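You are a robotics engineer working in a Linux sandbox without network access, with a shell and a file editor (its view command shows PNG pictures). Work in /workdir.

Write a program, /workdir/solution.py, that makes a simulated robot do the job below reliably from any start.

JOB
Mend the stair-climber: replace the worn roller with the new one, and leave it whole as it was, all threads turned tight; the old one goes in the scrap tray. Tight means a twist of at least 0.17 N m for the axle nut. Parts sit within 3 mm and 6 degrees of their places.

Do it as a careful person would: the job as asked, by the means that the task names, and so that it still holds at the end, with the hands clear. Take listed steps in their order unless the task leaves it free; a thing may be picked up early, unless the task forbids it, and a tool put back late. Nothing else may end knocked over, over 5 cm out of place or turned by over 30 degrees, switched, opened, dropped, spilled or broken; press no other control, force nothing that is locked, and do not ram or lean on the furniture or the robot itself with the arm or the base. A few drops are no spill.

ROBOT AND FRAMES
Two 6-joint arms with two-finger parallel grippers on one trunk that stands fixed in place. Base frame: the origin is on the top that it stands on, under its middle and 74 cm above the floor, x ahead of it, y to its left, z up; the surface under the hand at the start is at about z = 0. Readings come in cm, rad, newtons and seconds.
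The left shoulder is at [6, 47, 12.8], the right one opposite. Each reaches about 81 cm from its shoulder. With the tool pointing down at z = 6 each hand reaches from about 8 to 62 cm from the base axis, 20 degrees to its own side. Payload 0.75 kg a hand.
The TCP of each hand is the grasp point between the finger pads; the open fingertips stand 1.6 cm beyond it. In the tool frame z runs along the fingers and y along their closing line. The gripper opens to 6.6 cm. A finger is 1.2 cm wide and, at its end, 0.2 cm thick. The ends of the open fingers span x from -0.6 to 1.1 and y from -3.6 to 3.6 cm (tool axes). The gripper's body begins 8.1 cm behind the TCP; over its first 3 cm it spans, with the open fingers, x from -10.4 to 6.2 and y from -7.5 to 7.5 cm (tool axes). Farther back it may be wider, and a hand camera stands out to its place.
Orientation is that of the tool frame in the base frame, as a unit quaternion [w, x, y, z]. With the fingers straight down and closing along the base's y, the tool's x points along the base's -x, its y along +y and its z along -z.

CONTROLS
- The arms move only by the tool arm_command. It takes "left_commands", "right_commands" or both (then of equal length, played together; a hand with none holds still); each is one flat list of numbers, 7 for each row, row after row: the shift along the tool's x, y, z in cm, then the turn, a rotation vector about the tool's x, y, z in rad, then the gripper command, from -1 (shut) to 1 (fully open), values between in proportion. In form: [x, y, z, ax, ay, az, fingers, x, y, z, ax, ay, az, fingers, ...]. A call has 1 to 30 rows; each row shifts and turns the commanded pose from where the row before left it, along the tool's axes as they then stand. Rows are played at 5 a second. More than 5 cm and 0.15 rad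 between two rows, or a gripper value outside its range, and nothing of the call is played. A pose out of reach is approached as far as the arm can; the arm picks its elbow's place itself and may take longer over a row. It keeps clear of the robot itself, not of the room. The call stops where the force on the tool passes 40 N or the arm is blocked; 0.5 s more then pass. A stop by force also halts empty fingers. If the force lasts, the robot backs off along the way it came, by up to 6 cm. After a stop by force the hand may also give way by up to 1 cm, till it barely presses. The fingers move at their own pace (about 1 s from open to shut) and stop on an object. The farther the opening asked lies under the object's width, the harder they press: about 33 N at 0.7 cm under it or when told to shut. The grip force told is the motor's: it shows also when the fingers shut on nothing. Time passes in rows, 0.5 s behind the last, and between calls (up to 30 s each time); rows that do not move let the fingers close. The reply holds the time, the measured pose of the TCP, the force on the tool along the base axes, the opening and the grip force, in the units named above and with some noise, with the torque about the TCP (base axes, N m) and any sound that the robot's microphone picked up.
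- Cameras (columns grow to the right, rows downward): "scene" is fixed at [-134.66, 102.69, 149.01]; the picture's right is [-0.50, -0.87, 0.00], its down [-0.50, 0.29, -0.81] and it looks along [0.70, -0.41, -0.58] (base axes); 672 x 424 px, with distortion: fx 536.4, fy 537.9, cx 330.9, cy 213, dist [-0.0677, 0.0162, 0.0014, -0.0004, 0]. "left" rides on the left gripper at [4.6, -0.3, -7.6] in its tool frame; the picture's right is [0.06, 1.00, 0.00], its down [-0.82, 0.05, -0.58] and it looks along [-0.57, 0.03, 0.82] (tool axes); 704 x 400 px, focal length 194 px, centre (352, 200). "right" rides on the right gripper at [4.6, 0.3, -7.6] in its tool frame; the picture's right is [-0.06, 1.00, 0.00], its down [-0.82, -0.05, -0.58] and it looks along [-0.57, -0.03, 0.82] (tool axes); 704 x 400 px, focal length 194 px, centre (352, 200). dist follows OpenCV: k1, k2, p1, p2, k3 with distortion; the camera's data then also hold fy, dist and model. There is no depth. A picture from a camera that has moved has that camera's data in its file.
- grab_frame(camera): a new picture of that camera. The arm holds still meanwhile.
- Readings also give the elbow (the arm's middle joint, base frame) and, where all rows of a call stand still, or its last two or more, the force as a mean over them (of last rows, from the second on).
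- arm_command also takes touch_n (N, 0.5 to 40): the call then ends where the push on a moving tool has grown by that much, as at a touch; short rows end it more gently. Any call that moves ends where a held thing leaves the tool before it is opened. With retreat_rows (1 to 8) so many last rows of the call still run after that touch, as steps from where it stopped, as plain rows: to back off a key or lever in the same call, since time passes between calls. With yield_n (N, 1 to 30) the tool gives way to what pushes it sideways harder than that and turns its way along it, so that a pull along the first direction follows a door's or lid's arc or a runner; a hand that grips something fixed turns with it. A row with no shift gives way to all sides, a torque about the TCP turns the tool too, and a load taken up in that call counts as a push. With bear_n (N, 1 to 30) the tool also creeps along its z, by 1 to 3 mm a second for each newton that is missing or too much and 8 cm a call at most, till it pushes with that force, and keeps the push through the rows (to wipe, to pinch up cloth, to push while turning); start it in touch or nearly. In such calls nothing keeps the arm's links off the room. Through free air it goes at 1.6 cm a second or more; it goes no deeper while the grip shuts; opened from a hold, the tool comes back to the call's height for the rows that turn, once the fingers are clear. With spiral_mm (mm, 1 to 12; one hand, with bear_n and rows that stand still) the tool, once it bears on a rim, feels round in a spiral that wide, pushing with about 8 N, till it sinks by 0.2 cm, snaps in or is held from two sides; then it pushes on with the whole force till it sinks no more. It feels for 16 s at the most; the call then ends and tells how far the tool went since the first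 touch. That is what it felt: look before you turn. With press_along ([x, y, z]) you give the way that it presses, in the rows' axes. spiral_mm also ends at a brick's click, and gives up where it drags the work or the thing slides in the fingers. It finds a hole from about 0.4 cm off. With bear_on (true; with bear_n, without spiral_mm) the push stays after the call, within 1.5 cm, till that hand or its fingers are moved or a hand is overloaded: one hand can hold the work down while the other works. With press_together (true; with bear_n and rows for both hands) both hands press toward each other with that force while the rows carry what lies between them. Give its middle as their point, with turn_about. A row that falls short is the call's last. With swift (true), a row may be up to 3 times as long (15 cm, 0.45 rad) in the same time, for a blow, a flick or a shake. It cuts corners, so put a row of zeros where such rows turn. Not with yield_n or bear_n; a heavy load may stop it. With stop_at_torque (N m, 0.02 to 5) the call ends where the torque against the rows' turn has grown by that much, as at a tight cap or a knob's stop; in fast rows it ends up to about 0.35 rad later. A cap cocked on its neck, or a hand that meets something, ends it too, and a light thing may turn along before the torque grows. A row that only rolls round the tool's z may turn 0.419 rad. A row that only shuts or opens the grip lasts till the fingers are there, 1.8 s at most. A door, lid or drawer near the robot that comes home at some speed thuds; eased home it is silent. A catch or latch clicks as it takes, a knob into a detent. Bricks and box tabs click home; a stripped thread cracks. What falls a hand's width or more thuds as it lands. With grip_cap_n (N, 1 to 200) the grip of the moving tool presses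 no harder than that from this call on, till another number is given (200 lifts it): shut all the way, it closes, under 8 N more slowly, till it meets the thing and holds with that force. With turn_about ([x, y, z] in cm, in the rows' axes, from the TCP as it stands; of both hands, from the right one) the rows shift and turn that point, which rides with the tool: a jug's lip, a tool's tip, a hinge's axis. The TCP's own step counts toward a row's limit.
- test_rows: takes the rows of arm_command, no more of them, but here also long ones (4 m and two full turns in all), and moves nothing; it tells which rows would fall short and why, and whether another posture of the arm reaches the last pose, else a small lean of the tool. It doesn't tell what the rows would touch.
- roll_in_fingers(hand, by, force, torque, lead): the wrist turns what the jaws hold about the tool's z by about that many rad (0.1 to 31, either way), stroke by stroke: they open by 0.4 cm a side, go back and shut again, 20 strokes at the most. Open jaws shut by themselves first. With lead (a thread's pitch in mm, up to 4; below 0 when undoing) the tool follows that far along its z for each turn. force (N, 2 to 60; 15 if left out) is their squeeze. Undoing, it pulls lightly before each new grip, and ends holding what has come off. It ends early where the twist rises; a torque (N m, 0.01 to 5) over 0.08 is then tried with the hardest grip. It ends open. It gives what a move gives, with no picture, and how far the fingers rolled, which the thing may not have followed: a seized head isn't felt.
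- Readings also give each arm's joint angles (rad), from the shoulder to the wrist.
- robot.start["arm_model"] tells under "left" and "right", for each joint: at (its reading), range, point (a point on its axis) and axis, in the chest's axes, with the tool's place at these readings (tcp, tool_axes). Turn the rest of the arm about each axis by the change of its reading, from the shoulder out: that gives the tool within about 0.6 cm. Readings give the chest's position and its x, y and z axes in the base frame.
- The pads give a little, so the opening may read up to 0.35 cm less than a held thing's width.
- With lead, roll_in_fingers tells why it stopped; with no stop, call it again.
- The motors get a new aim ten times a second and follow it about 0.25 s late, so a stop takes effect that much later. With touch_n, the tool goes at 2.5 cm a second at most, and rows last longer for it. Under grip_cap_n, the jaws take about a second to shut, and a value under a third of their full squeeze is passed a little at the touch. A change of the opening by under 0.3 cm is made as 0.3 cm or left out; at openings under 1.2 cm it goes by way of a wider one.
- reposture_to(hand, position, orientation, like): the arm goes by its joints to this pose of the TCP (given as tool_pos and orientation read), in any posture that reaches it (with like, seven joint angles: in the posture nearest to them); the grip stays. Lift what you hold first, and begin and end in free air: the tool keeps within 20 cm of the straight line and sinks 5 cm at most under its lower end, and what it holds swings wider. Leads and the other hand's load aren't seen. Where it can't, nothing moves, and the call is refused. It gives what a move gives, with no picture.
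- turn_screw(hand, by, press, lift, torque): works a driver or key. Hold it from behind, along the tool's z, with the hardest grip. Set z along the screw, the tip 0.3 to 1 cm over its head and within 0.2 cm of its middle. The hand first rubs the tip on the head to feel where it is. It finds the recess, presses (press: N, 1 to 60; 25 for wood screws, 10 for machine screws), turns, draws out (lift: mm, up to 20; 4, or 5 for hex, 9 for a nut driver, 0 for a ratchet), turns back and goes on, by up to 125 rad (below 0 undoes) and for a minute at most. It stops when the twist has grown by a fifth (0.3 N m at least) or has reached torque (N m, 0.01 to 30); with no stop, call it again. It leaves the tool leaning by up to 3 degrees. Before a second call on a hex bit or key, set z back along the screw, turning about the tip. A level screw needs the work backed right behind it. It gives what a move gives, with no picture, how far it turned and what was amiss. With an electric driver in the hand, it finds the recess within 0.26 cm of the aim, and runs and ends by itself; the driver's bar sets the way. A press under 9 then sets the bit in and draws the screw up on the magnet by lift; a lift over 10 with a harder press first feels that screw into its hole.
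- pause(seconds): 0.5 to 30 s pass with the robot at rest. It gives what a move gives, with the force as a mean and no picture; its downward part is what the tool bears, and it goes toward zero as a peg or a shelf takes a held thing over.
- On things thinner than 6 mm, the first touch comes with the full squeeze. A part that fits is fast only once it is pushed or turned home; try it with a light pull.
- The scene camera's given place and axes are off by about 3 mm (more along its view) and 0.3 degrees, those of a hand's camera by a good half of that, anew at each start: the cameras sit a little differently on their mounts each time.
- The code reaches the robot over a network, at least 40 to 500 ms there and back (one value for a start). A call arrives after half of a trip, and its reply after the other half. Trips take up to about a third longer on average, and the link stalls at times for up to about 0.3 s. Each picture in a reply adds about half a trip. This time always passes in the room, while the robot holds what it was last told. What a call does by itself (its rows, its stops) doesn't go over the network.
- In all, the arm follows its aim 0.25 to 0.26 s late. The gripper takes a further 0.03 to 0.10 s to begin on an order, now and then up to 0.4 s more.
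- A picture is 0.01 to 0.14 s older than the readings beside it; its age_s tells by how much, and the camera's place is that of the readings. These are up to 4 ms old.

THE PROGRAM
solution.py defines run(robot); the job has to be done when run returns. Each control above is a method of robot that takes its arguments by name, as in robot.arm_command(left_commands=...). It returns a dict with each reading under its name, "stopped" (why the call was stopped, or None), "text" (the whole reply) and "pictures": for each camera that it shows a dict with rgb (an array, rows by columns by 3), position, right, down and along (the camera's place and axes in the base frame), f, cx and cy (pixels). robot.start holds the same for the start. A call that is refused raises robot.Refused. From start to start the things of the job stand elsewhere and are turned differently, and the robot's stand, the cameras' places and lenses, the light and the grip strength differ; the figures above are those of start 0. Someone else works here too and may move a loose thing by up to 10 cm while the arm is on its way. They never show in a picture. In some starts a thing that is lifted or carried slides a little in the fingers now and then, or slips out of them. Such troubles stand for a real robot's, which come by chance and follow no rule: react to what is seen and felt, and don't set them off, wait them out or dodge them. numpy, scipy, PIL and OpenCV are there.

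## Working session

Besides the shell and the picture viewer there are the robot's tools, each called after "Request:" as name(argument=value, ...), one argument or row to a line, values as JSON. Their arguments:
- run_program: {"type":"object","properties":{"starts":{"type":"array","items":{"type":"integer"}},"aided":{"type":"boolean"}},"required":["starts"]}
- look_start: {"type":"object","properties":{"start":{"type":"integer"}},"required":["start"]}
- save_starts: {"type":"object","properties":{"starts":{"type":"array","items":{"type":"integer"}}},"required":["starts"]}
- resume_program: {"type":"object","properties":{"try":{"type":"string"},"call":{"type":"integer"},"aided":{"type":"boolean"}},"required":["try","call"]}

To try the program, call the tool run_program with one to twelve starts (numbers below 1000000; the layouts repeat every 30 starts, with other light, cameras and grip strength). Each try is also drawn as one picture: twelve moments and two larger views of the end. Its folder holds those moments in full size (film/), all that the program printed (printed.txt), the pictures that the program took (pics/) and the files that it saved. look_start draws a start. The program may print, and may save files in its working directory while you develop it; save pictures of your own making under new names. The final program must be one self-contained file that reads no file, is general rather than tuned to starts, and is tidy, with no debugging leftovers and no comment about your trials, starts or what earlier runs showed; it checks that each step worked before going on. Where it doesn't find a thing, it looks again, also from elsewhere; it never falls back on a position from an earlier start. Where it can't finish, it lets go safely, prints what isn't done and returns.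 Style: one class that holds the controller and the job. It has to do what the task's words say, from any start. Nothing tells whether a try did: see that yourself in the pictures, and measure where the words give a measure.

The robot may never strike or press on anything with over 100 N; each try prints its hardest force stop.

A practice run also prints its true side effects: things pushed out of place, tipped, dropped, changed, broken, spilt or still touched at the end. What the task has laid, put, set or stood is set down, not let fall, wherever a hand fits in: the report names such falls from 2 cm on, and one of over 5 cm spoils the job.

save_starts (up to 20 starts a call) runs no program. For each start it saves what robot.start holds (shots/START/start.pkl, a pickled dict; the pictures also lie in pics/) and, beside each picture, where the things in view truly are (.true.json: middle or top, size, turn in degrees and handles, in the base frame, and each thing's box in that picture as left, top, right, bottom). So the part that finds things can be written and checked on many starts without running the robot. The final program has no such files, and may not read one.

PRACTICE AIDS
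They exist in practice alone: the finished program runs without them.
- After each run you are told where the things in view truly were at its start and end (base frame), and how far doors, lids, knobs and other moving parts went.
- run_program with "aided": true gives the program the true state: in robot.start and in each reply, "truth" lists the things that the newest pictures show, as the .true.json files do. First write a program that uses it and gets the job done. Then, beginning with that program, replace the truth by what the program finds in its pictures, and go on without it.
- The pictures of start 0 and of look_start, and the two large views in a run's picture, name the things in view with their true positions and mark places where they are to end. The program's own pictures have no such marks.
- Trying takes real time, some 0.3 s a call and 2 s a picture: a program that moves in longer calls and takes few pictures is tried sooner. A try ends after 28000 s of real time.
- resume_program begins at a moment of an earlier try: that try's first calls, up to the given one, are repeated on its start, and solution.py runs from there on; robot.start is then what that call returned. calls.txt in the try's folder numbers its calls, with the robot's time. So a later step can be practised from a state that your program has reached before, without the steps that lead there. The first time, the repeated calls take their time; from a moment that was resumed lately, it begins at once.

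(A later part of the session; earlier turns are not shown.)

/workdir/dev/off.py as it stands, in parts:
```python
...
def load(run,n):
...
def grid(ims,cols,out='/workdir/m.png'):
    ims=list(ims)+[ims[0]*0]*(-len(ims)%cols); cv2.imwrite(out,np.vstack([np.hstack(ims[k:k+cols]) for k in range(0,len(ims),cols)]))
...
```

Request:
run_program(
  starts=[26,27,29,10,16,28,41,45,38,39,33,31],
  aided=true,
)

```text
start 26: the program ran to its end; ended at 1194 s after 814 calls; force stops 0; side effects: none; picture: runs/023_start26/film.png
truly, at the start (base frame, cm): inner star plate middle [17.8, -10.0, 5.4], turned -90.0 degrees; trolley roller middle [21.7, -10.0, 4.7], turned -90.0 degrees; brass spacer middle [21.7, -10.0, 6.2], turned -90.0 degrees; trolley roller middle [13.9, -5.5, 4.7], turned -90.0 degrees; brass spacer middle [13.9, -5.5, 6.2], turned -90.0 degrees; roller middle [14.8, -24.4, 1.0], turned -82.0 degrees; brass spacer middle [13.9, -14.5, 6.2], turned -90.0 degrees; outer star plate middle [17.8, -10.0, 7.5], turned -90.0 degrees; hub collar middle [16.5, -10.0, 8.7], turned -90.0 degrees; axle nut middle [21.7, -10.0, 8.0], turned -90.0 degrees; axle nut middle [13.9, -5.5, 8.0], turned -90.0 degrees; axle nut middle [13.9, -14.5, 8.0], turned -90.0 degrees; hub cap middle [16.5, -10.0, 10.2], turned -90.0 degrees; worn roller middle [13.9, -14.5, 4.7], turned -90.0 degrees; scrap top [13.7, 16.6, 0.4], turned -69.0 degrees; climber leaflet middle [45.8, -4.2, 13.3], turned -83.0 degrees
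truly, at the end (base frame, cm): inner star plate middle [17.7, -10.0, 5.4], turned -90.0 degrees; trolley roller middle [21.6, -10.0, 4.7], turned -94.0 degrees; trolley roller middle [13.8, -5.6, 4.7], turned -91.0 degrees; brass spacer middle [13.8, -5.6, 6.2], turned -90.0 degrees; roller middle [13.9, -14.5, 4.7], turned -87.0 degrees; brass spacer middle [13.9, -14.5, 6.2], turned -46.0 degrees; outer star plate middle [17.8, -10.1, 7.5], turned -90.0 degrees; hub collar middle [16.4, -10.0, 8.7], turned -92.0 degrees; axle nut middle [21.6, -10.0, 8.0], turned 89.0 degrees; axle nut middle [13.8, -5.5, 8.0], turned 87.0 degrees; axle nut middle [13.8, -14.5, 8.0], turned 72.0 degrees; hub cap middle [16.5, -10.0, 10.2], turned -90.0 degrees; worn roller middle [13.6, 16.7, 1.4], turned -68.0 degrees; scrap top [13.7, 16.6, 0.4], turned -69.0 degrees; climber leaflet middle [45.8, -4.2, 13.3], turned -83.0 degrees; scrap tray middle [13.7, 16.6, 1.5], turned -69.0 degrees
The stair-climber is mended.

start 27: the program ran to its end; ended at 1064 s after 791 calls; force stops 0; side effects: none; picture: runs/023_start27/film.png
truly, at the start (base frame, cm): inner star plate middle [27.8, 0.0, 5.4], turned -90.0 degrees; trolley roller middle [31.7, 0.0, 4.7], turned -90.0 degrees; trolley roller middle [23.9, 4.5, 4.7], turned -90.0 degrees; brass spacer middle [23.9, 4.5, 6.2], turned -90.0 degrees; roller middle [21.1, -20.4, 1.0], turned -76.0 degrees; outer star plate middle [27.8, 0.0, 7.5], turned -90.0 degrees; hub collar middle [26.5, 0.0, 8.7], turned -90.0 degrees; axle nut middle [31.7, 0.0, 8.0], turned -90.0 degrees; axle nut middle [23.9, 4.5, 8.0], turned -90.0 degrees; axle nut middle [23.9, -4.5, 8.0], turned -90.0 degrees; hub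 cap middle [26.5, 0.0, 10.2], turned -90.0 degrees; worn roller middle [23.9, -4.5, 4.7], turned -90.0 degrees; scrap top [14.1, 20.8, 0.4], turned -118.0 degrees; climber leaflet middle [52.0, 10.3, 13.3], turned -81.0 degrees; scrap tray middle [14.1, 20.8, 1.5], turned -118.0 degrees
truly, at the end (base frame, cm): inner star plate middle [27.8, 0.0, 5.4], turned -90.0 degrees; trolley roller middle [31.7, 0.0, 4.7], turned -92.0 degrees; trolley roller middle [23.9, 4.5, 4.7], turned -89.0 degrees; brass spacer middle [24.0, 4.6, 6.2], turned -89.0 degrees; roller middle [23.9, -4.5, 4.7], turned -79.0 degrees; brass spacer middle [23.9, -4.5, 6.2], turned -94.0 degrees; outer star plate middle [27.8, 0.0, 7.5], turned -90.0 degrees; hub collar middle [26.5, -0.1, 8.7], turned -92.0 degrees; axle nut middle [31.7, 0.0, 8.0], turned 90.0 degrees; axle nut middle [23.9, 4.5, 8.0], turned 51.0 degrees; axle nut middle [23.9, -4.5, 8.0], turned 95.0 degrees; hub cap middle [26.5, 0.0, 10.2], turned -165.0 degrees; worn roller middle [12.6, 17.3, 1.4], turned -67.0 degrees; scrap top [14.1, 20.8, 0.4], turned -118.0 degrees; scrap tray middle [14.1, 20.8, 1.5], turned -118.0 degrees
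The stair-climber is mended.

start 29: the program ran to its end; ended at 1111 s after 808 calls; force stops 0; side effects: none; picture: runs/023_start29/film.png
truly, at the start (base frame, cm): inner star plate middle [17.8, -10.0, 5.4], turned -90.0 degrees; trolley roller middle [21.7, -10.0, 4.7], turned -90.0 degrees; trolley roller middle [13.9, -5.5, 4.7], turned -90.0 degrees; roller middle [15.9, -22.0, 1.0], turned 166.0 degrees; outer star plate middle [17.8, -10.0, 7.5], turned -90.0 degrees; hub collar middle [16.5, -10.0, 8.7], turned -90.0 degrees; axle nut middle [21.7, -10.0, 8.0], turned -90.0 degrees; axle nut middle [13.9, -5.5, 8.0], turned -90.0 degrees; axle nut middle [13.9, -14.5, 8.0], turned -90.0 degrees; hub cap middle [16.5, -10.0, 10.2], turned -90.0 degrees; worn roller middle [13.9, -14.5, 4.7], turned -90.0 degrees; scrap top [16.2, 9.5, 0.4], turned -119.0 degrees; climber leaflet middle [42.0, -13.8, 13.3], turned -88.0 degrees
truly, at the end (base frame, cm): inner star plate middle [17.9, -10.0, 5.4], turned -90.0 degrees; trolley roller middle [21.8, -10.0, 4.7], turned -91.0 degrees; trolley roller middle [14.0, -5.5, 4.7], turned -91.0 degrees; roller middle [14.0, -14.5, 4.7], turned 90.0 degrees; outer star plate middle [17.8, -10.0, 7.5], turned -90.0 degrees; hub collar middle [16.4, -10.0, 8.7], turned -136.0 degrees; axle nut middle [21.8, -10.0, 8.0], turned 91.0 degrees; axle nut middle [14.0, -5.4, 8.0], turned -131.0 degrees; axle nut middle [13.9, -14.4, 8.0], turned 96.0 degrees; hub cap middle [16.5, -10.0, 10.2], turned -90.0 degrees; worn roller middle [15.1, 7.5, 1.4], turned -71.0 degrees; scrap top [16.2, 9.5, 0.4], turned -119.0 degrees; climber leaflet middle [42.0, -13.8, 13.3], turned -88.0 degrees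; scrap tray middle [16.2, 9.5, 1.5], turned -119.0 degrees
The stair-climber is mended.

start 10: the program ran to its end; ended at 1321 s after 901 calls; force stops 0; side effects: none; picture: runs/023_start10/film.png
truly, at the start (base frame, cm): inner star plate middle [27.8, 0.0, 5.4], turned -90.0 degrees; trolley roller middle [31.7, 0.0, 4.7], turned -90.0 degrees; trolley roller middle [23.9, 4.5, 4.7], turned -90.0 degrees; roller middle [33.2, -26.2, 1.0], turned -150.0 degrees; outer star plate middle [27.8, 0.0, 7.5], turned -90.0 degrees; hub collar middle [26.5, 0.0, 8.7], turned -90.0 degrees; axle nut middle [31.7, 0.0, 8.0], turned -90.0 degrees; axle nut middle [23.9, 4.5, 8.0], turned -90.0 degrees; axle nut middle [23.9, -4.5, 8.0], turned -90.0 degrees; hub cap middle [26.5, 0.0, 10.2], turned -90.0 degrees; worn roller middle [23.9, -4.5, 4.7], turned -90.0 degrees; scrap top [17.9, 27.8, 0.4], turned -125.0 degrees; climber leaflet middle [51.2, 3.2, 13.3], turned -89.0 degrees; scrap tray middle [17.9, 27.8, 1.5], turned -125.0 degrees
truly, at the end (base frame, cm): inner star plate middle [27.7, 0.0, 5.4], turned -90.0 degrees; trolley roller middle [31.6, 0.0, 4.7], turned -89.0 degrees; trolley roller middle [23.8, 4.5, 4.7], turned -90.0 degrees; brass spacer middle [23.8, 4.4, 6.2], turned -91.0 degrees; roller middle [23.8, -4.6, 4.7], turned -127.0 degrees; brass spacer middle [23.9, -4.5, 6.2], turned -87.0 degrees; outer star plate middle [27.8, 0.0, 7.5], turned -90.0 degrees; hub collar middle [26.6, 0.0, 8.7], turned -122.0 degrees; axle nut middle [31.6, 0.0, 8.0], turned 20.0 degrees; axle nut middle [23.8, 4.4, 8.0], turned 95.0 degrees; axle nut middle [23.9, -4.6, 8.0], turned 89.0 degrees; hub cap middle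 [26.5, 0.0, 10.2], turned 91.0 degrees; worn roller middle [16.7, 25.8, 1.4], turned -72.0 degrees; scrap top [17.9, 27.7, 0.4], turned -125.0 degrees; scrap tray middle [17.9, 27.7, 1.5], turned -125.0 degrees; climber leaflet middle [51.2, 3.2, 13.3], turned -89.0 degrees
take off the nut0: the fingers did not get around the nut0
take off the nut0: the fingers missed the nut
take off the nut0: the hand does not get down
take off the nut0: the hand does not get down
The stair-climber is mended.

start 16: the program ran to its end; ended at 1275 s after 807 calls; force stops 0; side effects: none; picture: runs/023_start16/film.png
truly, at the start (base frame, cm): inner star plate middle [17.8, -10.0, 5.4], turned -90.0 degrees; trolley roller middle [21.7, -10.0, 4.7], turned -90.0 degrees; brass spacer middle [21.7, -10.0, 6.2], turned -90.0 degrees; trolley roller middle [13.9, -5.5, 4.7], turned -90.0 degrees; roller middle [23.5, -31.5, 1.0], turned -82.0 degrees; outer star plate middle [17.8, -10.0, 7.5], turned -90.0 degrees; hub collar middle [16.5, -10.0, 8.7], turned -90.0 degrees; axle nut middle [21.7, -10.0, 8.0], turned -90.0 degrees; axle nut middle [13.9, -5.5, 8.0], turned -90.0 degrees; axle nut middle [13.9, -14.5, 8.0], turned -90.0 degrees; hub cap middle [16.5, -10.0, 10.2], turned -90.0 degrees; worn roller middle [13.9, -14.5, 4.7], turned -90.0 degrees; scrap top [15.0, 20.7, 0.4], turned -78.0 degrees; climber leaflet middle [42.0, 2.1, 13.3], turned -89.0 degrees; scrap tray middle [15.0, 20.7, 1.5], turned -78.0 degrees
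truly, at the end (base frame, cm): inner star plate middle [17.7, -10.0, 5.4], turned -90.0 degrees; trolley roller middle [21.6, -10.0, 4.7], turned -91.0 degrees; brass spacer middle [21.6, -10.0, 6.2], turned -91.0 degrees; trolley roller middle [13.9, -5.5, 4.7], turned -90.0 degrees; roller middle [13.8, -14.5, 4.7], turned -65.0 degrees; outer star plate middle [17.8, -10.0, 7.5], turned -90.0 degrees; hub collar middle [16.5, -10.0, 8.7], turned -91.0 degrees; axle nut middle [21.6, -10.0, 8.0], turned 92.0 degrees; axle nut middle [13.8, -5.5, 8.0], turned 90.0 degrees; axle nut middle [13.8, -14.5, 8.0], turned 101.0 degrees; hub cap middle [16.5, -10.0, 10.2], turned -91.0 degrees; worn roller middle [16.0, 17.1, 1.4], turned -67.0 degrees; scrap top [15.0, 20.7, 0.4], turned -78.0 degrees; scrap tray middle [15.0, 20.7, 1.5], turned -78.0 degrees; climber leaflet middle [42.0, 2.1, 13.3], turned -89.0 degrees
The stair-climber is mended.

start 28: the program ran to its end; ended at 324 s after 196 calls; force stops 0; side effects: none; picture: runs/023_start28/film.png
truly, at the start (base frame, cm): inner star plate middle [17.8, -10.0, 5.4], turned -90.0 degrees; trolley roller middle [21.7, -10.0, 4.7], turned -90.0 degrees; brass spacer middle [21.7, -10.0, 6.2], turned -90.0 degrees; trolley roller middle [13.9, -5.5, 4.7], turned -90.0 degrees; roller middle [30.5, -10.8, 1.0], turned 32.0 degrees; outer star plate middle [17.8, -10.0, 7.5], turned -90.0 degrees; axle nut middle [21.7, -10.0, 8.0], turned -90.0 degrees; axle nut middle [13.9, -5.5, 8.0], turned -90.0 degrees; axle nut middle [13.9, -14.5, 8.0], turned -90.0 degrees; hub cap middle [16.5, -10.0, 10.2], turned -90.0 degrees; worn roller middle [13.9, -14.5, 4.7], turned -90.0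 degrees; scrap top [24.6, 13.8, 0.4], turned -76.0 degrees
truly, at the end (base frame, cm): inner star plate middle [17.4, -11.0, 5.8], turned -138.0 degrees; trolley roller middle [19.9, -14.0, 5.2], turned -139.0 degrees; trolley roller middle [18.2, -5.1, 4.9], turned -135.0 degrees; roller middle [30.5, -10.8, 1.0], turned 32.0 degrees; outer star plate middle [17.3, -10.9, 7.9], turned -138.0 degrees; hub collar middle [16.1, -9.2, 10.0], turned -140.0 degrees; axle nut middle [19.9, -13.8, 8.6], turned -138.0 degrees; axle nut middle [18.1, -5.0, 8.3], turned -138.0 degrees; axle nut middle [11.4, -11.0, 8.3], turned -138.0 degrees; hub cap middle [8.6, -21.4, 0.9], turned -79.0 degrees; worn roller middle [11.4, -11.0, 5.0], turned -140.0 degrees; scrap top [24.6, 13.8, 0.4], turned -76.0 degrees; climber leaflet middle [48.2, 0.2, 13.3], turned -93.0 degrees; scrap tray middle [24.6, 13.8, 1.5], turned -76.0 degrees
take off the collar: the climber does not look as it should
take off the collar: stopped in row 3 (right hand): the held thing left the tool; the commanded pose is now the measured one
take off the collar: the collar is not to be seen
take off the nut0: the climber does not look as it should
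take off the nut0: the nut0 is not to be seen
take off the nut0: the nut0 is not to be seen
take off the nut0: the nut0 is not to be seen
take off the nut0: the nut0 is not to be seen
take off the nut0: the nut0 is not to be seen
Not done: take off the nut0, take off the nut1, take off the nut2, take off the plate, take off the spacer, take off the worn, put on the roller, put on the spacer, put on the plate, put on the nut0, put on the nut1, put on the nut2, square up the star, put on the collar, put on the cap

start 41: the program ran to its end; ended at 440 s after 200 calls; force stops 0; side effects: none; picture: runs/023_start41/film.png
truly, at the start (base frame, cm): inner star plate middle [27.8, -10.0, 5.4], turned -90.0 degrees; trolley roller middle [31.7, -10.0, 4.7], turned -90.0 degrees; brass spacer middle [31.7, -10.0, 6.2], turned -90.0 degrees; trolley roller middle [23.9, -5.5, 4.7], turned -90.0 degrees; roller middle [30.7, -41.8, 1.0], turned -164.0 degrees; outer star plate middle [27.8, -10.0, 7.5], turned -90.0 degrees; hub collar middle [26.5, -10.0, 8.7], turned -90.0 degrees; axle nut middle [31.7, -10.0, 8.0], turned -90.0 degrees; axle nut middle [23.9, -5.5, 8.0], turned -90.0 degrees; axle nut middle [23.9, -14.5, 8.0], turned -90.0 degrees; hub cap middle [26.5, -10.0, 10.2], turned -90.0 degrees; worn roller middle [23.9, -14.5, 4.7], turned -90.0 degrees; scrap top [21.6, 10.2, 0.4], turned -59.0 degrees; scrap tray middle [21.6, 10.2, 1.5], turned -59.0 degrees; climber leaflet middle [50.1, -6.8, 13.3], turned -89.0 degrees
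truly, at the end (base frame, cm): inner star plate middle [27.8, -10.0, 5.4], turned -90.0 degrees; trolley roller middle [31.7, -10.0, 4.7], turned -90.0 degrees; trolley roller middle [23.9, -5.5, 4.7], turned -90.0 degrees; roller middle [30.7, -41.8, 1.0], turned -164.0 degrees; outer star plate middle [27.8, -10.0, 7.5], turned -90.0 degrees; hub collar middle [26.5, -10.0, 8.7], turned -90.0 degrees; axle nut middle [31.7, -10.0, 8.0], turned -90.0 degrees; axle nut middle [23.9, -5.5, 8.0], turned -90.0 degrees; axle nut middle [23.9, -14.5, 8.0], turned -90.0 degrees; hub cap middle [26.5, -10.0, 10.2], turned -90.0 degrees; worn roller middle [23.9, -14.5, 4.7], turned -90.0 degrees; scrap top [21.6, 10.2, 0.4], turned -59.0 degrees; climber leaflet middle [50.1, -6.8, 13.3], turned -89.0 degrees; scrap tray middle [21.6, 10.2, 1.5], turned -59.0 degrees
find the things: the roller is not to be seen
find the things: the roller is not to be seen
find the things: the roller is not to be seen
find the things: the roller is not to be seen
find the things: the roller is not to be seen
find the things: the roller is not to be seen
Not done: find the things, take off the cap, take off the collar, take off the nut0, take off the nut1, take off the nut2, take off the plate, take off the spacer, take off the worn, put on the roller, put on the spacer, put on the plate, put on the nut0, put on the nut1, put on the nut2, square up the star, put on the collar, put on the cap

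start 45: the program ran to its end; ended at 702 s after 449 calls; force stops 0; side effects: none; picture: runs/023_start45/film.png
truly, at the start (base frame, cm): inner star plate middle [17.8, -10.0, 5.4], turned -90.0 degrees; trolley roller middle [21.7, -10.0, 4.7], turned -90.0 degrees; brass spacer middle [21.7, -10.0, 6.2], turned -90.0 degrees; trolley roller middle [13.9, -5.5, 4.7], turned -90.0 degrees; roller middle [0.8, -20.1, 1.0], turned -129.0 degrees; outer star plate middle [17.8, -10.0, 7.5], turned -90.0 degrees; hub collar middle [16.5, -10.0, 8.7], turned -90.0 degrees; axle nut middle [21.7, -10.0, 8.0], turned -90.0 degrees; axle nut middle [13.9, -5.5, 8.0], turned -90.0 degrees; axle nut middle [13.9, -14.5, 8.0], turned -90.0 degrees; hub cap middle [16.5, -10.0, 10.2], turned -90.0 degrees; worn roller middle [13.9, -14.5, 4.7], turned -90.0 degrees; scrap top [11.2, 16.6, 0.4], turned -120.0 degrees; climber leaflet middle [38.3, -17.4, 13.3], turned -97.0 degrees
truly, at the end (base frame, cm): inner star plate middle [17.8, -10.0, 5.4], turned -88.0 degrees; trolley roller middle [21.7, -9.9, 4.7], turned -88.0 degrees; brass spacer middle [21.7, -9.9, 6.2], turned -88.0 degrees; trolley roller middle [13.8, -5.6, 4.7], turned -88.0 degrees; brass spacer middle [13.8, -5.7, 6.2], turned -88.0 degrees; roller middle [14.1, -14.7, 4.7], turned -137.0 degrees; brass spacer middle [5.3, -5.8, 0.5], turned -120.0 degrees; outer star plate middle [12.9, -27.8, 0.8], turned -91.0 degrees; hub collar middle [2.1, -12.2, 0.5], turned -113.0 degrees; axle nut middle [21.3, -22.3, 0.8], turned -149.0 degrees; axle nut middle [24.7, -0.1, 0.8], turned -150.0 degrees; axle nut middle [16.8, 2.2, 0.8], turned 89.0 degrees; hub cap middle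 [6.8, -16.8, 0.9], turned -2.0 degrees; worn roller middle [9.7, 13.5, 1.4], turned -65.0 degrees; scrap top [11.2, 16.6, 0.4], turned -120.0 degrees; climber leaflet middle [38.3, -17.4, 13.3], turned -97.0 degrees
put on the spacer: the spacer is not where it was seen
put on the spacer: the arm fell short
put on the spacer: the arm fell short
put on the spacer: the arm fell short
put on the spacer: the arm fell short
put on the spacer: the arm fell short
Not done: put on the spacer, put on the plate, put on the nut0, put on the nut1, put on the nut2, square up the star, put on the collar, put on the cap

start 38: the program ran to its end; ended at 1173 s after 837 calls; force stops 0; side effects: none; picture: runs/023_start38/film.png
truly, at the start (base frame, cm): inner star plate middle [17.8, -10.0, 5.4], turned -90.0 degrees; trolley roller middle [21.7, -10.0, 4.7], turned -90.0 degrees; trolley roller middle [13.9, -5.5, 4.7], turned -90.0 degrees; roller middle [4.7, -20.6, 1.0], turned 58.0 degrees; outer star plate middle [17.8, -10.0, 7.5], turned -90.0 degrees; hub collar middle [16.5, -10.0, 8.7], turned -90.0 degrees; axle nut middle [21.7, -10.0, 8.0], turned -90.0 degrees; axle nut middle [13.9, -5.5, 8.0], turned -90.0 degrees; axle nut middle [13.9, -14.5, 8.0], turned -90.0 degrees; hub cap middle [16.5, -10.0, 10.2], turned -90.0 degrees; worn roller middle [13.9, -14.5, 4.7], turned -90.0 degrees; scrap top [6.9, 16.1, 0.4], turned -99.0 degrees; climber leaflet middle [37.8, -3.7, 13.3], turned -96.0 degrees
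truly, at the end (base frame, cm): inner star plate middle [17.9, -10.0, 5.4], turned -90.0 degrees; trolley roller middle [21.7, -9.9, 4.7], turned -91.0 degrees; trolley roller middle [14.0, -5.4, 4.7], turned -92.0 degrees; roller middle [14.0, -14.4, 4.7], turned 11.0 degrees; outer star plate middle [17.9, -10.0, 7.5], turned -90.0 degrees; hub collar middle [16.5, -10.0, 8.7], turned -90.0 degrees; axle nut middle [21.8, -10.0, 8.0], turned 27.0 degrees; axle nut middle [14.0, -5.4, 8.0], turned 86.0 degrees; axle nut middle [14.0, -14.4, 8.0], turned -160.0 degrees; hub cap middle [16.5, -10.0, 10.2], turned -90.0 degrees; worn roller middle [6.5, 14.0, 1.4], turned -62.0 degrees; scrap top [6.9, 16.1, 0.4], turned -99.0 degrees; climber leaflet middle [37.8, -3.7, 13.3], turned -96.0 degrees; scrap tray middle [6.9, 16.1, 1.5], turned -99.0 degrees
put on the roller: the roller is not where it was seen
The stair-climber is mended.

start 39: the program ran to its end; ended at 687 s after 407 calls; force stops 0; side effects: none; picture: runs/023_start39/film.png
truly, at the start (base frame, cm): inner star plate middle [22.8, -5.0, 5.4], turned -90.0 degrees; trolley roller middle [26.7, -5.0, 4.7], turned -90.0 degrees; brass spacer middle [26.7, -5.0, 6.2], turned -90.0 degrees; trolley roller middle [18.9, -0.5, 4.7], turned -90.0 degrees; roller middle [33.0, -3.3, 1.0], turned 33.0 degrees; outer star plate middle [22.8, -5.0, 7.5], turned -90.0 degrees; hub collar middle [21.5, -5.0, 8.7], turned -90.0 degrees; axle nut middle [26.7, -5.0, 8.0], turned -90.0 degrees; axle nut middle [18.9, -0.5, 8.0], turned -90.0 degrees; axle nut middle [18.9, -9.5, 8.0], turned -90.0 degrees; hub cap middle [21.5, -5.0, 10.2], turned -90.0 degrees; worn roller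 middle [18.9, -9.5, 4.7], turned -90.0 degrees; scrap top [19.1, 26.8, 0.4], turned -67.0 degrees; climber leaflet middle [53.2, -1.3, 13.3], turned -95.0 degrees; scrap tray middle [19.1, 26.8, 1.5], turned -67.0 degrees
truly, at the end (base frame, cm): inner star plate middle [22.8, -5.1, 5.4], turned -89.0 degrees; trolley roller middle [26.7, -5.0, 4.7], turned -89.0 degrees; brass spacer middle [26.7, -5.0, 6.2], turned -88.0 degrees; trolley roller middle [18.8, -0.7, 4.7], turned -89.0 degrees; brass spacer middle [18.9, -0.7, 6.2], turned -89.0 degrees; roller middle [36.6, 5.5, 1.0], turned 34.0 degrees; brass spacer middle [32.3, -12.1, 0.5], turned -112.0 degrees; outer star plate middle [18.8, -24.4, 0.8], turned -97.0 degrees; hub collar middle [11.0, -14.0, 0.5], turned 12.0 degrees; axle nut middle [6.9, -19.3, 0.8], turned 103.0 degrees; axle nut middle [29.3, -23.0, 0.8], turned 63.0 degrees; axle nut middle [27.9, -29.0, 0.8], turned 53.0 degrees; hub cap middle [28.2, -16.7, 0.9], turned -106.0 degrees; worn roller middle [20.6, 24.8, 1.4], turned -73.0 degrees; scrap top [19.1, 26.8, 0.4], turned -67.0 degrees; scrap tray middle [19.1, 26.8, 1.5], turned -67.0 degrees
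put on the roller: the roller is not where it was seen
put on the roller: a pose is out of reach
put on the roller: a pose is out of reach
put on the roller: a pose is out of reach
put on the roller: a pose is out of reach
put on the roller: a pose is out of reach
Not done: put on the roller, put on the spacer, put on the plate, put on the nut0, put on the nut1, put on the nut2, square up the star, put on the collar, put on the cap

start 33: the program ran to its end; ended at 1194 s after 830 calls; force stops 0; side effects: none; picture: runs/023_start33/film.png
truly, at the start (base frame, cm): inner star plate middle [12.8, -5.0, 5.4], turned -90.0 degrees; trolley roller middle [16.7, -5.0, 4.7], turned -90.0 degrees; trolley roller middle [8.9, -0.5, 4.7], turned -90.0 degrees; roller middle [6.8, -16.9, 1.0], turned 81.0 degrees; outer star plate middle [12.8, -5.0, 7.5], turned -90.0 degrees; hub collar middle [11.5, -5.0, 8.7], turned -90.0 degrees; axle nut middle [16.7, -5.0, 8.0], turned -90.0 degrees; axle nut middle [8.9, -0.5, 8.0], turned -90.0 degrees; axle nut middle [8.9, -9.5, 8.0], turned -90.0 degrees; hub cap middle [11.5, -5.0, 10.2], turned -90.0 degrees; worn roller middle [8.9, -9.5, 4.7], turned -90.0 degrees; scrap top [7.0, 16.4, 0.4], turned -61.0 degrees; climber leaflet middle [38.0, 2.0, 13.3], turned -99.0 degrees; scrap tray middle [7.0, 16.4, 1.5], turned -61.0 degrees
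truly, at the end (base frame, cm): inner star plate middle [12.8, -5.0, 5.4], turned -91.0 degrees; trolley roller middle [16.7, -5.0, 4.7], turned -90.0 degrees; trolley roller middle [9.0, -0.5, 4.7], turned -93.0 degrees; roller middle [8.8, -9.4, 4.7], turned 99.0 degrees; brass spacer middle [8.8, -9.4, 6.2], turned 82.0 degrees; outer star plate middle [12.8, -5.0, 7.5], turned -91.0 degrees; hub collar middle [11.6, -5.0, 8.7], turned -88.0 degrees; axle nut middle [16.7, -5.0, 8.0], turned 172.0 degrees; axle nut middle [8.9, -0.4, 8.0], turned 35.0 degrees; axle nut middle [8.8, -9.4, 8.0], turned 58.0 degrees; hub cap middle [11.5, -5.0, 10.2], turned -89.0 degrees; worn roller middle [8.2, 14.7, 1.4], turned -64.0 degrees; scrap top [7.0, 16.4, 0.4], turned -61.0 degrees; climber leaflet middle [38.0, 2.0, 13.3], turned -99.0 degrees; scrap tray middle [7.0, 16.4, 1.5], turned -61.0 degrees
The stair-climber is mended.

start 31: the program ran to its end; ended at 1412 s after 852 calls; force stops 0; side effects: none; picture: runs/023_start31/film.png
truly, at the start (base frame, cm): inner star plate middle [27.8, -10.0, 5.4], turned -90.0 degrees; trolley roller middle [31.7, -10.0, 4.7], turned -90.0 degrees; brass spacer middle [31.7, -10.0, 6.2], turned -90.0 degrees; trolley roller middle [23.9, -5.5, 4.7], turned -90.0 degrees; roller middle [22.1, -29.3, 1.0], turned 121.0 degrees; outer star plate middle [27.8, -10.0, 7.5], turned -90.0 degrees; hub collar middle [26.5, -10.0, 8.7], turned -90.0 degrees; axle nut middle [31.7, -10.0, 8.0], turned -90.0 degrees; axle nut middle [23.9, -5.5, 8.0], turned -90.0 degrees; axle nut middle [23.9, -14.5, 8.0], turned -90.0 degrees; hub cap middle [26.5, -10.0, 10.2], turned -90.0 degrees; worn roller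 middle [23.9, -14.5, 4.7], turned -90.0 degrees; scrap top [14.1, 14.9, 0.4], turned -124.0 degrees; climber leaflet middle [48.9, 3.5, 13.3], turned -82.0 degrees; scrap tray middle [14.1, 14.9, 1.5], turned -124.0 degrees
truly, at the end (base frame, cm): inner star plate middle [27.8, -9.9, 5.4], turned -90.0 degrees; trolley roller middle [31.7, -10.0, 4.7], turned -92.0 degrees; brass spacer middle [31.7, -10.0, 6.2], turned -92.0 degrees; trolley roller middle [23.9, -5.4, 4.7], turned -89.0 degrees; roller middle [23.9, -14.4, 4.7], turned 132.0 degrees; outer star plate middle [27.9, -10.0, 7.5], turned -90.0 degrees; hub collar middle [26.4, -10.1, 8.7], turned -90.0 degrees; axle nut middle [31.7, -9.9, 8.0], turned 88.0 degrees; axle nut middle [23.9, -5.5, 8.0], turned 100.0 degrees; axle nut middle [23.9, -14.5, 8.0], turned 109.0 degrees; hub cap middle [26.5, -10.0, 10.2], turned -91.0 degrees; worn roller middle [13.1, 12.8, 1.4], turned -68.0 degrees; scrap top [14.1, 14.9, 0.4], turned -124.0 degrees; scrap tray middle [14.1, 14.9, 1.5], turned -124.0 degrees; climber leaflet middle [48.9, 3.5, 13.3], turned -82.0 degrees
put on the roller: stopped in row 6 (right hand): the held thing left the tool; the commanded pose is now the measured one
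The stair-climber is mended.
```

```bash
cd /workdir; sed -n 1,200p runs/023_start28/log.txt | cut -c1-230 | sed -n '8,45p'; grep -n "" runs/023_start28/raw.txt | awk -F'[][]' '$2>=52 && $2<=75' | cut -c1-220
```

```text
[28] grip (cap,[16.28 -9.99  9.3 ]) -> None tip [0.01 0.09 9.58] ax [-0.1 -0. ] j6 -0.01 lag [-3  1  2  6  0 -4] F [-0.5, 3.3, 7.3] Tz -0.05 w 2.62 PART [-0.1  0.   0. ] [-0. -0.]
[33]   ! arm_command {} ['heard: pop']
[33] pull_cap () -> None tip [ 0.03  0.1  10.1 ] ax [0.2 0.5] j6 -0.01 lag [ -4 -38 -18   9  -5  -5] F [-2.8, -6.0, -10.2] Tz -0.06 w 2.62 PART [0.1 0.1 5.2] [-0.3 -0.5]
[36]   held cap [ 0.8 -0.1 19. ] [0.1 0.1]
[36] choose_place (cap) -> ([  8.5 -21.    0. ],1.47) 
[39]   held cap [ 0.6 -0.1 19.1] [0.1 0.1]
[47] touch_down (1.80) -> True tip [ -7.76 -11.19   0.26] ax [-0.3 -1.1] j6 -0.02 lag [ -2  22   5  15  -1 -14] F [0.0, -6.6, 17.2] Tz -0.05 w 2.62
[52] take_off (cap,False) -> None 
[52] STATE take_offcap real 93 clock 67.6
[61] straddle (collar,[16.28 -9.99  8.2 ],1.30,_) -> [ 16.28 -10.     8.2 ] tip [-0.01  0.06  8.49] ax [0.1 0.1] j6 -0.01 lag [ 0  2  4  7 -4 -7] F [1.4, 0.1, 3.5] Tz 0.0 w 4.52
[62] grip (collar,[ 16.28 -10.     8.2 ]) -> None tip [0.04 0.03 8.45] ax [0.1 0.1] j6 -0.01 lag [ 1  2  3  7 -3 -3] F [0.7, 0.3, 9.2] Tz 0.0 w 3.18 PART [ 0.3 -0.1  0. ] [-0. -0.]
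[65]   held collar [-0.6 -0.1 18.9] [0.5 0. ]
[65]   X take_off (collar,False) RuntimeError('the climber does not look as it should')
[66] recover () -> None 
[66] choose_place (collar) -> ([  2.  -19.5   0. ],1.98) 
[68]   ! arm_command {} ['stopped in row 3 (right hand): the held thing left the tool; the commanded pose is now the measured one']
[68]   X take_off (collar,True) RuntimeError('stopped in row 3 (right hand): the held thing left the tool; the commanded pose is now the measured one')
[70] recover () -> None 
[73] on_pin (collar) -> None 
[95]   X locate (collar) RuntimeError('the collar is not to be seen')
[95]   X take_off (collar,True) RuntimeError('the collar is not to be seen')
[95] recover () -> None 
[98] on_pin (collar) -> None 
[101] locate (collar) -> None 
[101] take_off (collar,True) -> None 
[101] STATE take_offcollar real 209 clock 142.9
[101] stroke_range ([21.5  -9.96  9.4 ]) -> (-2.85,2.85) 
[104]   X straddle (nut0,[21.5  -9.96  7.35],1.17,_) RuntimeError('the climber does not look as it should')
[104]   X take_off (nut0,False) RuntimeError('the climber does not look as it should')
[105] recover () -> None 
[108] on_pin (nut0) -> None 
[123]   X locate (nut0) RuntimeError('the nut0 is not to be seen')
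[123]   X take_off (nut0,True) RuntimeError('the nut0 is not to be seen')
[123] recover () -> None 
[126] on_pin (nut0) -> None 
[141]   X locate (nut0) RuntimeError('the nut0 is not to be seen')
[141]   X take_off (nut0,True) RuntimeError('the nut0 is not to be seen')
[141] recover () -> None 
69:[52]    fit fit_loose 0.98 57 d [-0.6 -0.9 -0. ] [-0.   0.1  0.1]
70:[53] 68.9 jaws<straddle<unmount tip [ -7.66 -11.18   4.4 ] ax [ 0.1 -0.9] j6 -0.02 lag [ -5 -23  -8  12   6 -11] F [-0.1, 3.2, -5.5] Tz 0.03 w 4.52
71:[54] 70.2 move<rise<travel tip [ -7.62 -11.31  13.4 ] ax [ 0.1 -1. ] j6 -0.02 lag [ -4 -24 -10  12   3 -12] F [-0.1, 1.4, -6.5] Tz -0.02 w 4.52
72:[55] 72.8 move<travel<straddle tip [-0.    0.04 10.9 ] ax [-0.   0.1] j6 -0.01 lag [-7  6  4  8 -2 -3] F [0.3, 2.2, 4.1] Tz 0.0 w 4.52
73:[56]    fit sight 0.82 343 d [ 0.1 -0.4 -0.5] [ 0.3  0.  -0.2]
74:[57] 74.4 move<glide<straddle tip [0.16 0.07 9.27] ax [-0.1 -0. ] j6 -0.01 lag [-3  2  5  6 -1 -1] F [0.8, 1.8, 3.9] Tz 0.01 w 4.52
75:[58] 75.4 glide<straddle<unmount tip [ 0.14 -0.03  8.83] ax [-0.2 -0.2] j6 -0.01 lag [ 3  3  7  4 -8  1] F [1.0, 1.0, 3.2] Tz 0.02 w 4.52
76:[59] 76.4 glide<straddle<unmount tip [0.   0.12 8.51] ax [0.  0.1] j6 -0.01 lag [ 2  2  5  3 -4 -3] F [0.2, 1.3, 4.8] Tz 0.0 w 4.52
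77:[60] 77.2 snap<snap<look tip [-0.02  0.1   8.48] ax [ 0.2 -0. ] j6 -0.01 lag [ 0  2  4  7 -4 -7] F [1.4, 0.1, 3.5] Tz 0.0 w 4.52
78:[61]    fit sight 0.71 309 d [-0.   0.2 -0.1] [-0.1 -0.  -0. ]
79:[62] 78.5 jaws<grip<unmount tip [0.04 0.03 8.45] ax [0.1 0.1] j6 -0.01 lag [ 1  2  3  7 -3 -3] F [0.7, 0.3, 9.2] Tz 0.0 w 3.18
80:[63] 80.5 move<rise<unmount tip [-0.02 -0.05 11.15] ax [ 0.  -1.1] j6 -0.01 lag [ -2 -45 -10  11   5  -8] F [1.2, 2.8, -10.5] Tz 0.02 w 3.18 PART [-0.3 -0.9 27.1] [0.1 1.2]
81:[64] 81.2 snap<snap<look tip [-0.02 -0.05 11.19] ax [ 0.  -1.1] j6 -0.01 lag [ -2 -45  -9  11   3  -8] F [0.1, 2.0, -9.6] Tz -0.01 w 3.18 PART [-0.3 -0.9 27.4] [0.1 1.2]
82:[65]    fit look_in_hand 0.85 88 d [ 0.3  0.9 -0.4] [ 0.6 -0.3  0.3]
83:[65]    fit sight 0.32 116 d [0.4 0.5 2.8] [ 1.   0.8 -1.1]
84:[65]    fit sight 0.36 137 d [ 3.4  1.8 17.7] [ 1.3 -2.2 -0.8]
85:[66] 82.8 move<rise<recover tip [-0.05 -0.11 12.55] ax [-0.2 -2. ] j6 -0.00 lag [ -2 -42 -17  11  15  -8] F [1.6, 3.5, -11.5] Tz 0.02 w 3.18 PART [-0.3 -0.6 40.6] [0.1 1.5]
86:[67] 83.8 move<rise<travel tip [-0.07 -0.14 12.93] ax [-0.3 -2.2] j6 -0.00 lag [ -2 -32 -17  11  16  -8] F [1.2, 2.3, -11.6] Tz 0.01 w 3.18 PART [-0.5 -0.9 44.4] [0.2 1.8]
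87:[68] 85.5 move<travel<park tip [-6.6  -4.58 13.07] ax [ 0.1 -1.5] j6 -0.13 lag [ -4 -12  -2   5   2  -8] F [0.3, 2.1, 1.4] Tz -0.02 w 0.0
88:[69] 86.3 relax<recover<persist tip [-6.59 -4.59 13.07] ax [ 0.1 -1.5] j6 -0.13 lag [ -4 -11  -2   5   2  -8] F [-0.2, 0.8, 0.8] Tz -0.03 w 0.0
89:[70] 87.4 jaws<recover<persist tip [-6.59 -4.58 13.07] ax [ 0.1 -1.5] j6 -0.13 lag [ -4 -12  -2   5   2  -8] F [0.2, 0.3, 0.3] Tz -0.01 w 1.2
90:[71] 89.0 jaws<on_pin<take_off tip [-6.59 -4.58 13.06] ax [ 0.1 -1.5] j6 -0.13 lag [ -4 -12  -2   5   2  -8] F [-0.6, 2.3, 1.8] Tz 0.0 w 6.54
91:[72] 90.8 move<travel<on_pin tip [ 0.07  0.07 13.32] ax [-0.2 -0.3] j6 -0.02 lag [-5 -1 -7  7  3  0] F [-3.1, -11.0, -3.3] Tz 0.0 w 6.54
92:[73]    fit sight 0.11 49 d [2.  0.1 6.9] [-0.5 -1.9  0.1]
93:[73]    fit <genexpr> 0.43 35 d [ 0.2 -0.7 -1.3] [-2.2 -0.6 -0. ]
94:[73]    fit <genexpr> 0.36 30 d [-0.1 -0.7 -2.3] [-2.  -1.1 -0. ]
95:[73]    fit <genexpr> 0.40 35 d [-0.9 -1.3  1.1] [ 2.3 -3.  -0.1]
96:[73]    fit <genexpr> 0.40 35 d [-1.  -1.4 -2.1] [ 3.4 -3.5 -0.2]
97:[73]    fit <genexpr> 0.43 39 d [-0.2  0.3  1.4] [-2.2 -0.9 -0.1]
98:[73]    fit <genexpr> 0.37 34 d [-0.2  0.  -1.7] [-2.  -1.3  0. ]
99:[74] 91.9 jaws<locate<take_off tip [ 0.08  0.11 13.36] ax [-0.2 -0.2] j6 -0.02 lag [-5 -2 -5  7  3  0] F [-3.1, -9.3, -3.8] Tz 0.03 w 6.54
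100:[75] 93.7 move<travel<locate tip [-6.7  -4.68 16.28] ax [-0.1 -0.4] j6 -0.01 lag [ -2 -29   3   6   2  -8] F [0.2, 6.8, 0.5] Tz 0.0 w 6.54
```

```bash
cd /workdir/dev; cat > t24.py <<'E'
from off import *
run=sys.argv[1]; ims=[]
for n in sys.argv[2:]:
    im=cv2.imread(f'/workdir/runs/{run}/v/{int(n):04d}.png'); cv2.putText(im,n,(5,20),0,0.7,(255,0,255),2); ims.append(im)
grid(ims,2)
E
python t24.py 023_start28 56 61 65 73; python - <<'E'
import pickle
for n in (56,61,65,73):
    d=pickle.load(open(f'/workdir/runs/023_start28/v/{n:04d}.pkl','rb'))
    print(n,[(t['name'][:9],t['centre'],t['tilt']) for t in d['truth'] if 'centre' in t and any(k in t['name'] for k in ('collar','star'))])
E
```

```text
56 [('inner sta', [17.8, -10.0, 5.4], 0), ('outer sta', [17.8, -10.0, 7.5], 0), ('hub colla', [16.5, -10.0, 8.7], 0)]
61 [('inner sta', [17.8, -10.0, 5.4], 0), ('outer sta', [17.8, -10.0, 7.5], 0), ('hub colla', [16.5, -10.0, 8.7], 0)]
65 [('inner sta', [17.8, -10.1, 8.2], 0), ('outer sta', [17.8, -10.1, 10.2], 0), ('hub colla', [16.4, -10.1, 11.5], 0)]
73 [('inner sta', [17.4, -11.0, 5.8], 2), ('outer sta', [17.3, -10.9, 7.9], 2), ('hub colla', [16.1, -9.2, 10.0], 49)]
```

View /workdir/m.png

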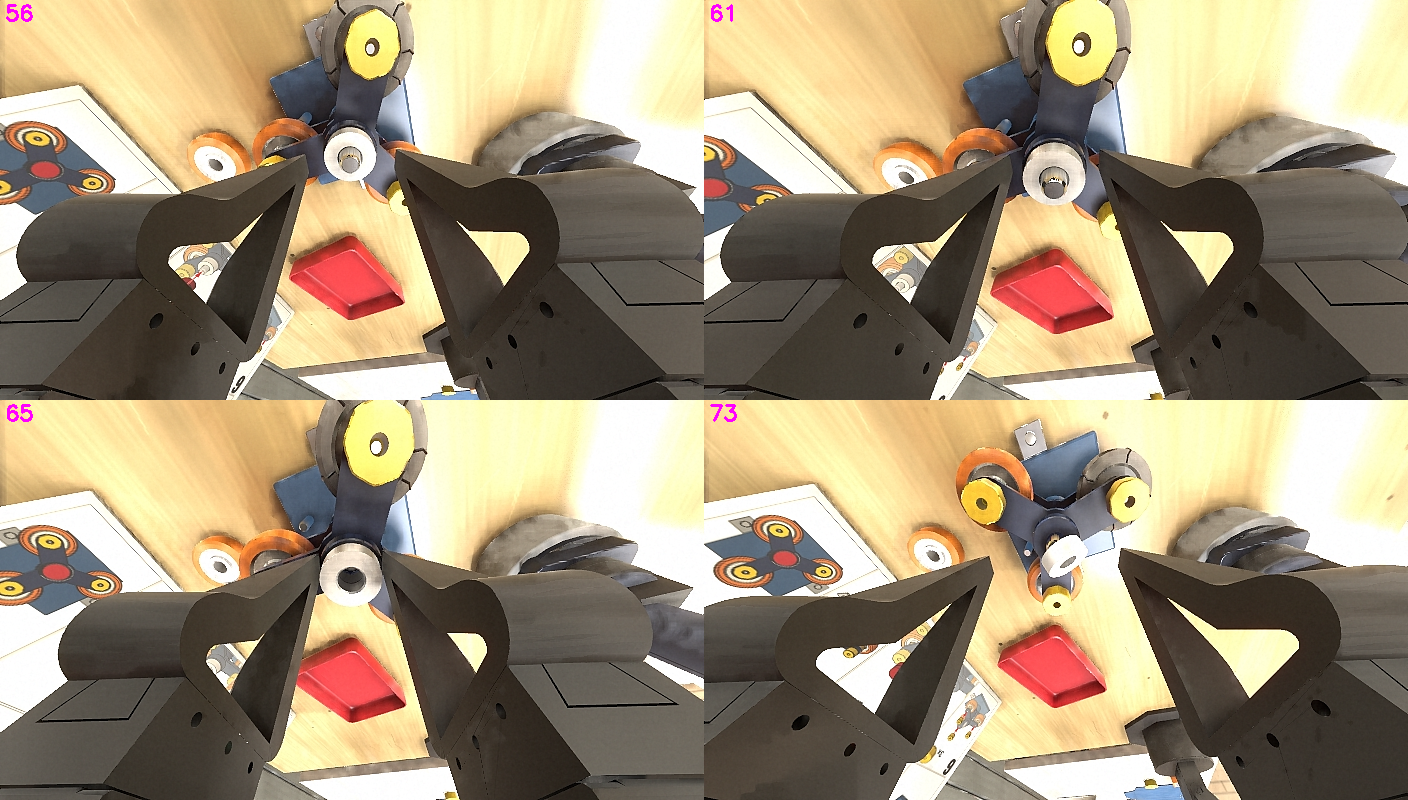

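```bash
cd /workdir; cat > dev/gripstat.py <<'E'
import sys,re,glob,collections,numpy as np
D=collections.defaultdict(list)
for d in sorted(sum([glob.glob(f'/workdir/runs/{a}_*') for a in sys.argv[1:]],[])):
    for l in open(d+'/log.txt'):
        m=re.match(r'\[(\d+)\] grip \((\w+),\[(.*?)\]\) -> None tip \[(.*?)\].* F \[(.*?)\].* w (\S+)',l)
        if m:
            z=float(m[3].split()[2]); tip=float(m[4].split()[2])
            D[m[2].rstrip('012'),'seat' if z>2.5 else 'table'].append((tip-z,float(m[6]),float(m[5].split(',')[2]),d[-2:]))
for k,v in sorted(D.items()):
    a=np.array([x[:3] for x in v]); print(k,len(a),'hold',np.percentile(a[:,0],[0,10,50,100]).round(2),'w',np.percentile(a[:,1],[0,50,90,100]).round(2),'Fz',np.percentile(a[:,2],[50,90,100]).round(1))
print(sorted((round(a,2),b,d) for a,b,c,d in D['collar','seat']))
E
python dev/gripstat.py 019 021 022 023; sed -n '/take_offcollar/,/STATE take_offnut0/p' runs/023_start10/log.txt | cut -c1-220
```

```text
('cap', 'seat') 37 hold [0.02 0.18 0.28 0.46] w [2.62 2.67 2.7  2.72] Fz [ 5.5  8.7 11.8]
('cap', 'table') 23 hold [0.18 0.19 0.23 0.41] w [2.64 2.68 2.7  2.7 ] Fz [ 6.3 10.9 11.8]
('collar', 'seat') 43 hold [-0.03  0.05  0.19  0.34] w [2.79 2.82 2.88 3.18] Fz [ 6.3 10.4 13. ]
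('collar', 'table') 25 hold [-0.07  0.1   0.2   0.35] w [2.79 2.84 2.88 2.89] Fz [ 6.  11.1 13.5]
('nut', 'seat') 103 hold [-0.35 -0.13  0.15  1.13] w [2.3  2.33 2.38 2.39] Fz [2.1 4.1 8.5]
('nut', 'table') 78 hold [0.24 0.37 0.5  0.66] w [2.3  2.33 2.38 2.39] Fz [5.6 8.  9.2]
('plate', 'seat') 31 hold [0.45 0.52 0.64 0.84] w [3.18 3.21 3.28 3.3 ] Fz [ 4.4  9.2 12.2]
('plate', 'table') 26 hold [0.58 0.62 0.68 0.81] w [3.17 3.2  3.28 3.29] Fz [ 5.5 10.8 11.7]
('roller', 'table') 30 hold [0.22 0.31 0.44 0.54] w [5.35 5.44 5.48 5.49] Fz [ 6.7  8.7 13.4]
('spacer', 'seat') 31 hold [0.07 0.09 0.18 0.26] w [1.97 1.98 1.98 2.  ] Fz [5.  6.9 7.6]
('spacer', 'table') 26 hold [0.03 0.08 0.18 0.28] w [1.92 1.98 1.98 2.  ] Fz [5.8 7.7 9.5]
('worn', 'seat') 31 hold [0.25 0.31 0.44 0.57] w [5.35 5.4  5.41 5.42] Fz [ 5.   8.3 10.5]
[(-0.03, 2.88, 't1'), (0.02, 2.79, 't0'), (0.03, 2.88, '13'), (0.04, 2.82, 't9'), (0.05, 2.8, '14'), (0.05, 2.88, 't2'), (0.1, 2.81, '16'), (0.1, 2.88, 't5'), (0.11, 2.8, '19'), (0.14, 2.81, '16'), (0.14, 2.81, '16'), (0.15, 2.84, '21'), (0.15, 2.88, '20'), (0.16, 2.79, '29'), (0.16, 2.81, '12'), (0.17, 2.79, '45'), (0.17, 2.8, '17'), (0.17, 2.81, '22'), (0.17, 2.88, '18'), (0.18, 2.86, '10'), (0.19, 2.8, 't4'), (0.19, 2.88, 't1'), (0.19, 2.88, 't2'), (0.2, 2.81, '26'), (0.2, 2.86, '10'), (0.21, 2.88, 't1'), (0.22, 2.82, 't3'), (0.24, 2.8, 't4'), (0.24, 2.81, '16'), (0.24, 2.86, '24'), (0.25, 2.88, 't1'), (0.25, 3.18, '28'), (0.27, 2.8, '25'), (0.27, 2.82, 't6'), (0.27, 2.82, 't7'), (0.27, 2.83, '23'), (0.27, 2.83, '33'), (0.27, 2.84, '27'), (0.27, 2.85, '39'), (0.28, 2.81, '38'), (0.28, 2.88, 't1'), (0.34, 2.8, 't8'), (0.34, 2.89, '31')]
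[74] STATE take_offcollar real 141 clock 109.7
[74] stroke_range ([32.26 -0.58  9.4 ]) -> (-2.85,2.85) 
[83]   X straddle (nut0,[32.26 -0.58  7.35],1.06,_) RuntimeError('the fingers did not get around the nut0')
[83]   X take_off (nut0,False) RuntimeError('the fingers did not get around the nut0')
[84] recover () -> None 
[87] on_pin (nut0) -> 0.32 
[87] stroke_range ([32.16 -0.64  9.4 ]) -> (-2.85,2.85) 
[95] straddle (nut0,[32.16 -0.64  7.35],1.06,_) -> [32.18 -0.63  7.35] tip [ 5.18 -0.02  7.83] ax [-0.1 -0.2] j6 -0.08 lag [ -2 -28  -2   3   1   0] F [9.8, 17.1, 1.1] Tz 0.03 w 3.86
[116] grip (nut0,[32.18 -0.63  7.8 ]) -> None tip [5.28 0.17 8.93] ax [0.6 1.1] j6 -2.84 lag [ -2  -7  -2   3   8 -12] F [5.3, 9.4, 3.2] Tz -0.03 w 2.31 PART [-0.3  0.3  6. ] [-0. -0.]
[122]   held nut0 [ 0.5  0.1 27.9] [ 1.2 -0.5]
[124] touch_down (0.80) -> True tip [ 5.2  -0.07  9.04] ax [-0.9  1.3] j6 -2.85 lag [ -3  15 -16   4   9  -1] F [-3.2, -4.9, -0.7] Tz -0.01 w 2.31 PART [0.  0.  6.5] [ 1.5 -0.1]
[129]   X unscrew (nut0,[32.18 -0.63  7.35],-2.85,2.85) RuntimeError('the fingers missed the nut')
[129]   X take_off (nut0,True) RuntimeError('the fingers missed the nut')
[132] recover () -> None 
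[135] on_pin (nut0) -> 0.48 
[135] stroke_range ([32.23 -0.75  9.4 ]) -> (-2.85,2.85) 
[148]   X straddle (nut0,[32.23 -0.75  7.35],1.05,_) RuntimeError('the hand does not get down')
[148]   X take_off (nut0,True) RuntimeError('the hand does not get down')
[149] recover () -> None 
[152] on_pin (nut0) -> 0.45 
[152] stroke_range ([32.22 -0.77  9.4 ]) -> (-2.85,2.85) 
[164]   X straddle (nut0,[32.22 -0.77  7.35],1.05,_) RuntimeError('the hand does not get down')
[164]   X take_off (nut0,True) RuntimeError('the hand does not get down')
[165] recover () -> None 
[168] on_pin (nut0) -> 0.66 
[168] stroke_range ([32.22 -0.79  9.4 ]) -> (-2.85,2.85) 
[177] straddle (nut0,[32.22 -0.79  7.35],1.05,_) -> [32.27 -0.77  7.35] tip [ 5.31 -0.09  7.94] ax [-0.1  0.2] j6 -0.08 lag [ -4 -30   6   1   0   0] F [8.5, 14.8, 1.1] Tz 0.03 w 3.86
[182] grip (nut0,[32.27 -0.77  7.8 ]) -> None tip [ 5.12 -0.14  8.01] ax [-0.   0.2] j6 -2.84 lag [ -7 -23  -4   2   5 -10] F [-0.5, 2.8, -0.7] Tz -0.02 w 2.33 PART [-0.1  0.1  6. ] [ 0. -0.]
[188]   held nut0 [ 1.9 -0.1 17.6] [-0. -0.]
[193] touch_down (0.80) -> True tip [5.22 0.14 7.35] ax [-1.6  0.3] j6 -2.85 lag [-6 10 -1 -1 10 -4] F [4.5, 9.6, 10.0] Tz 0.06 w 2.33 PART [ 1.   1.4 -0.2] [ 1.5 -0.3]
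[200] grip (nut0,[32.27 -0.77  7.8 ]) -> None tip [5.21 0.21 7.45] ax [-1.3  0.4] j6 -2.84 lag [ -4 -13  -1   4   4  -8] F [1.9, 3.8, -1.0] Tz -0.05 w 2.35 PART [-1.4 -0.1  6. ] [-0. -0.]
[202]   held nut0 [ 1.9 -0.  16.7] [ 1.  -0.2]
[202] unscrew (nut0,[32.27 -0.77  7.35],-2.85,2.85) -> None tip [5.19 0.01 8.4 ] ax [-0.4  1.6] j6 -2.84 lag [ -4 -31   0   4   4  -8] F [6.4, 9.5, -1.7] Tz 0.04 w 2.35 PART [ 0.8  0.3 11.3] [ 1.1 -0.9]
[205]   held nut0 [ 1.8 -0.1 16.7] [1.2 0. ]
[205] choose_place (nut0) -> ([  9.5 -17.5   0. ],1.45) 
[208]   held nut0 [ 1.5 -0.2 17.3] [1.3 0. ]
[215] touch_down (1.80) -> True tip [-17.36 -17.12   0.24] ax [-0. -2.] j6 -0.07 lag [ -3  22   3  19  10 -19] F [0.6, -6.4, 12.5] Tz -0.04 w 2.33
[220] take_off (nut0,True) -> None 
[220] STATE take_offnut0 real 529 clock 336.0
```

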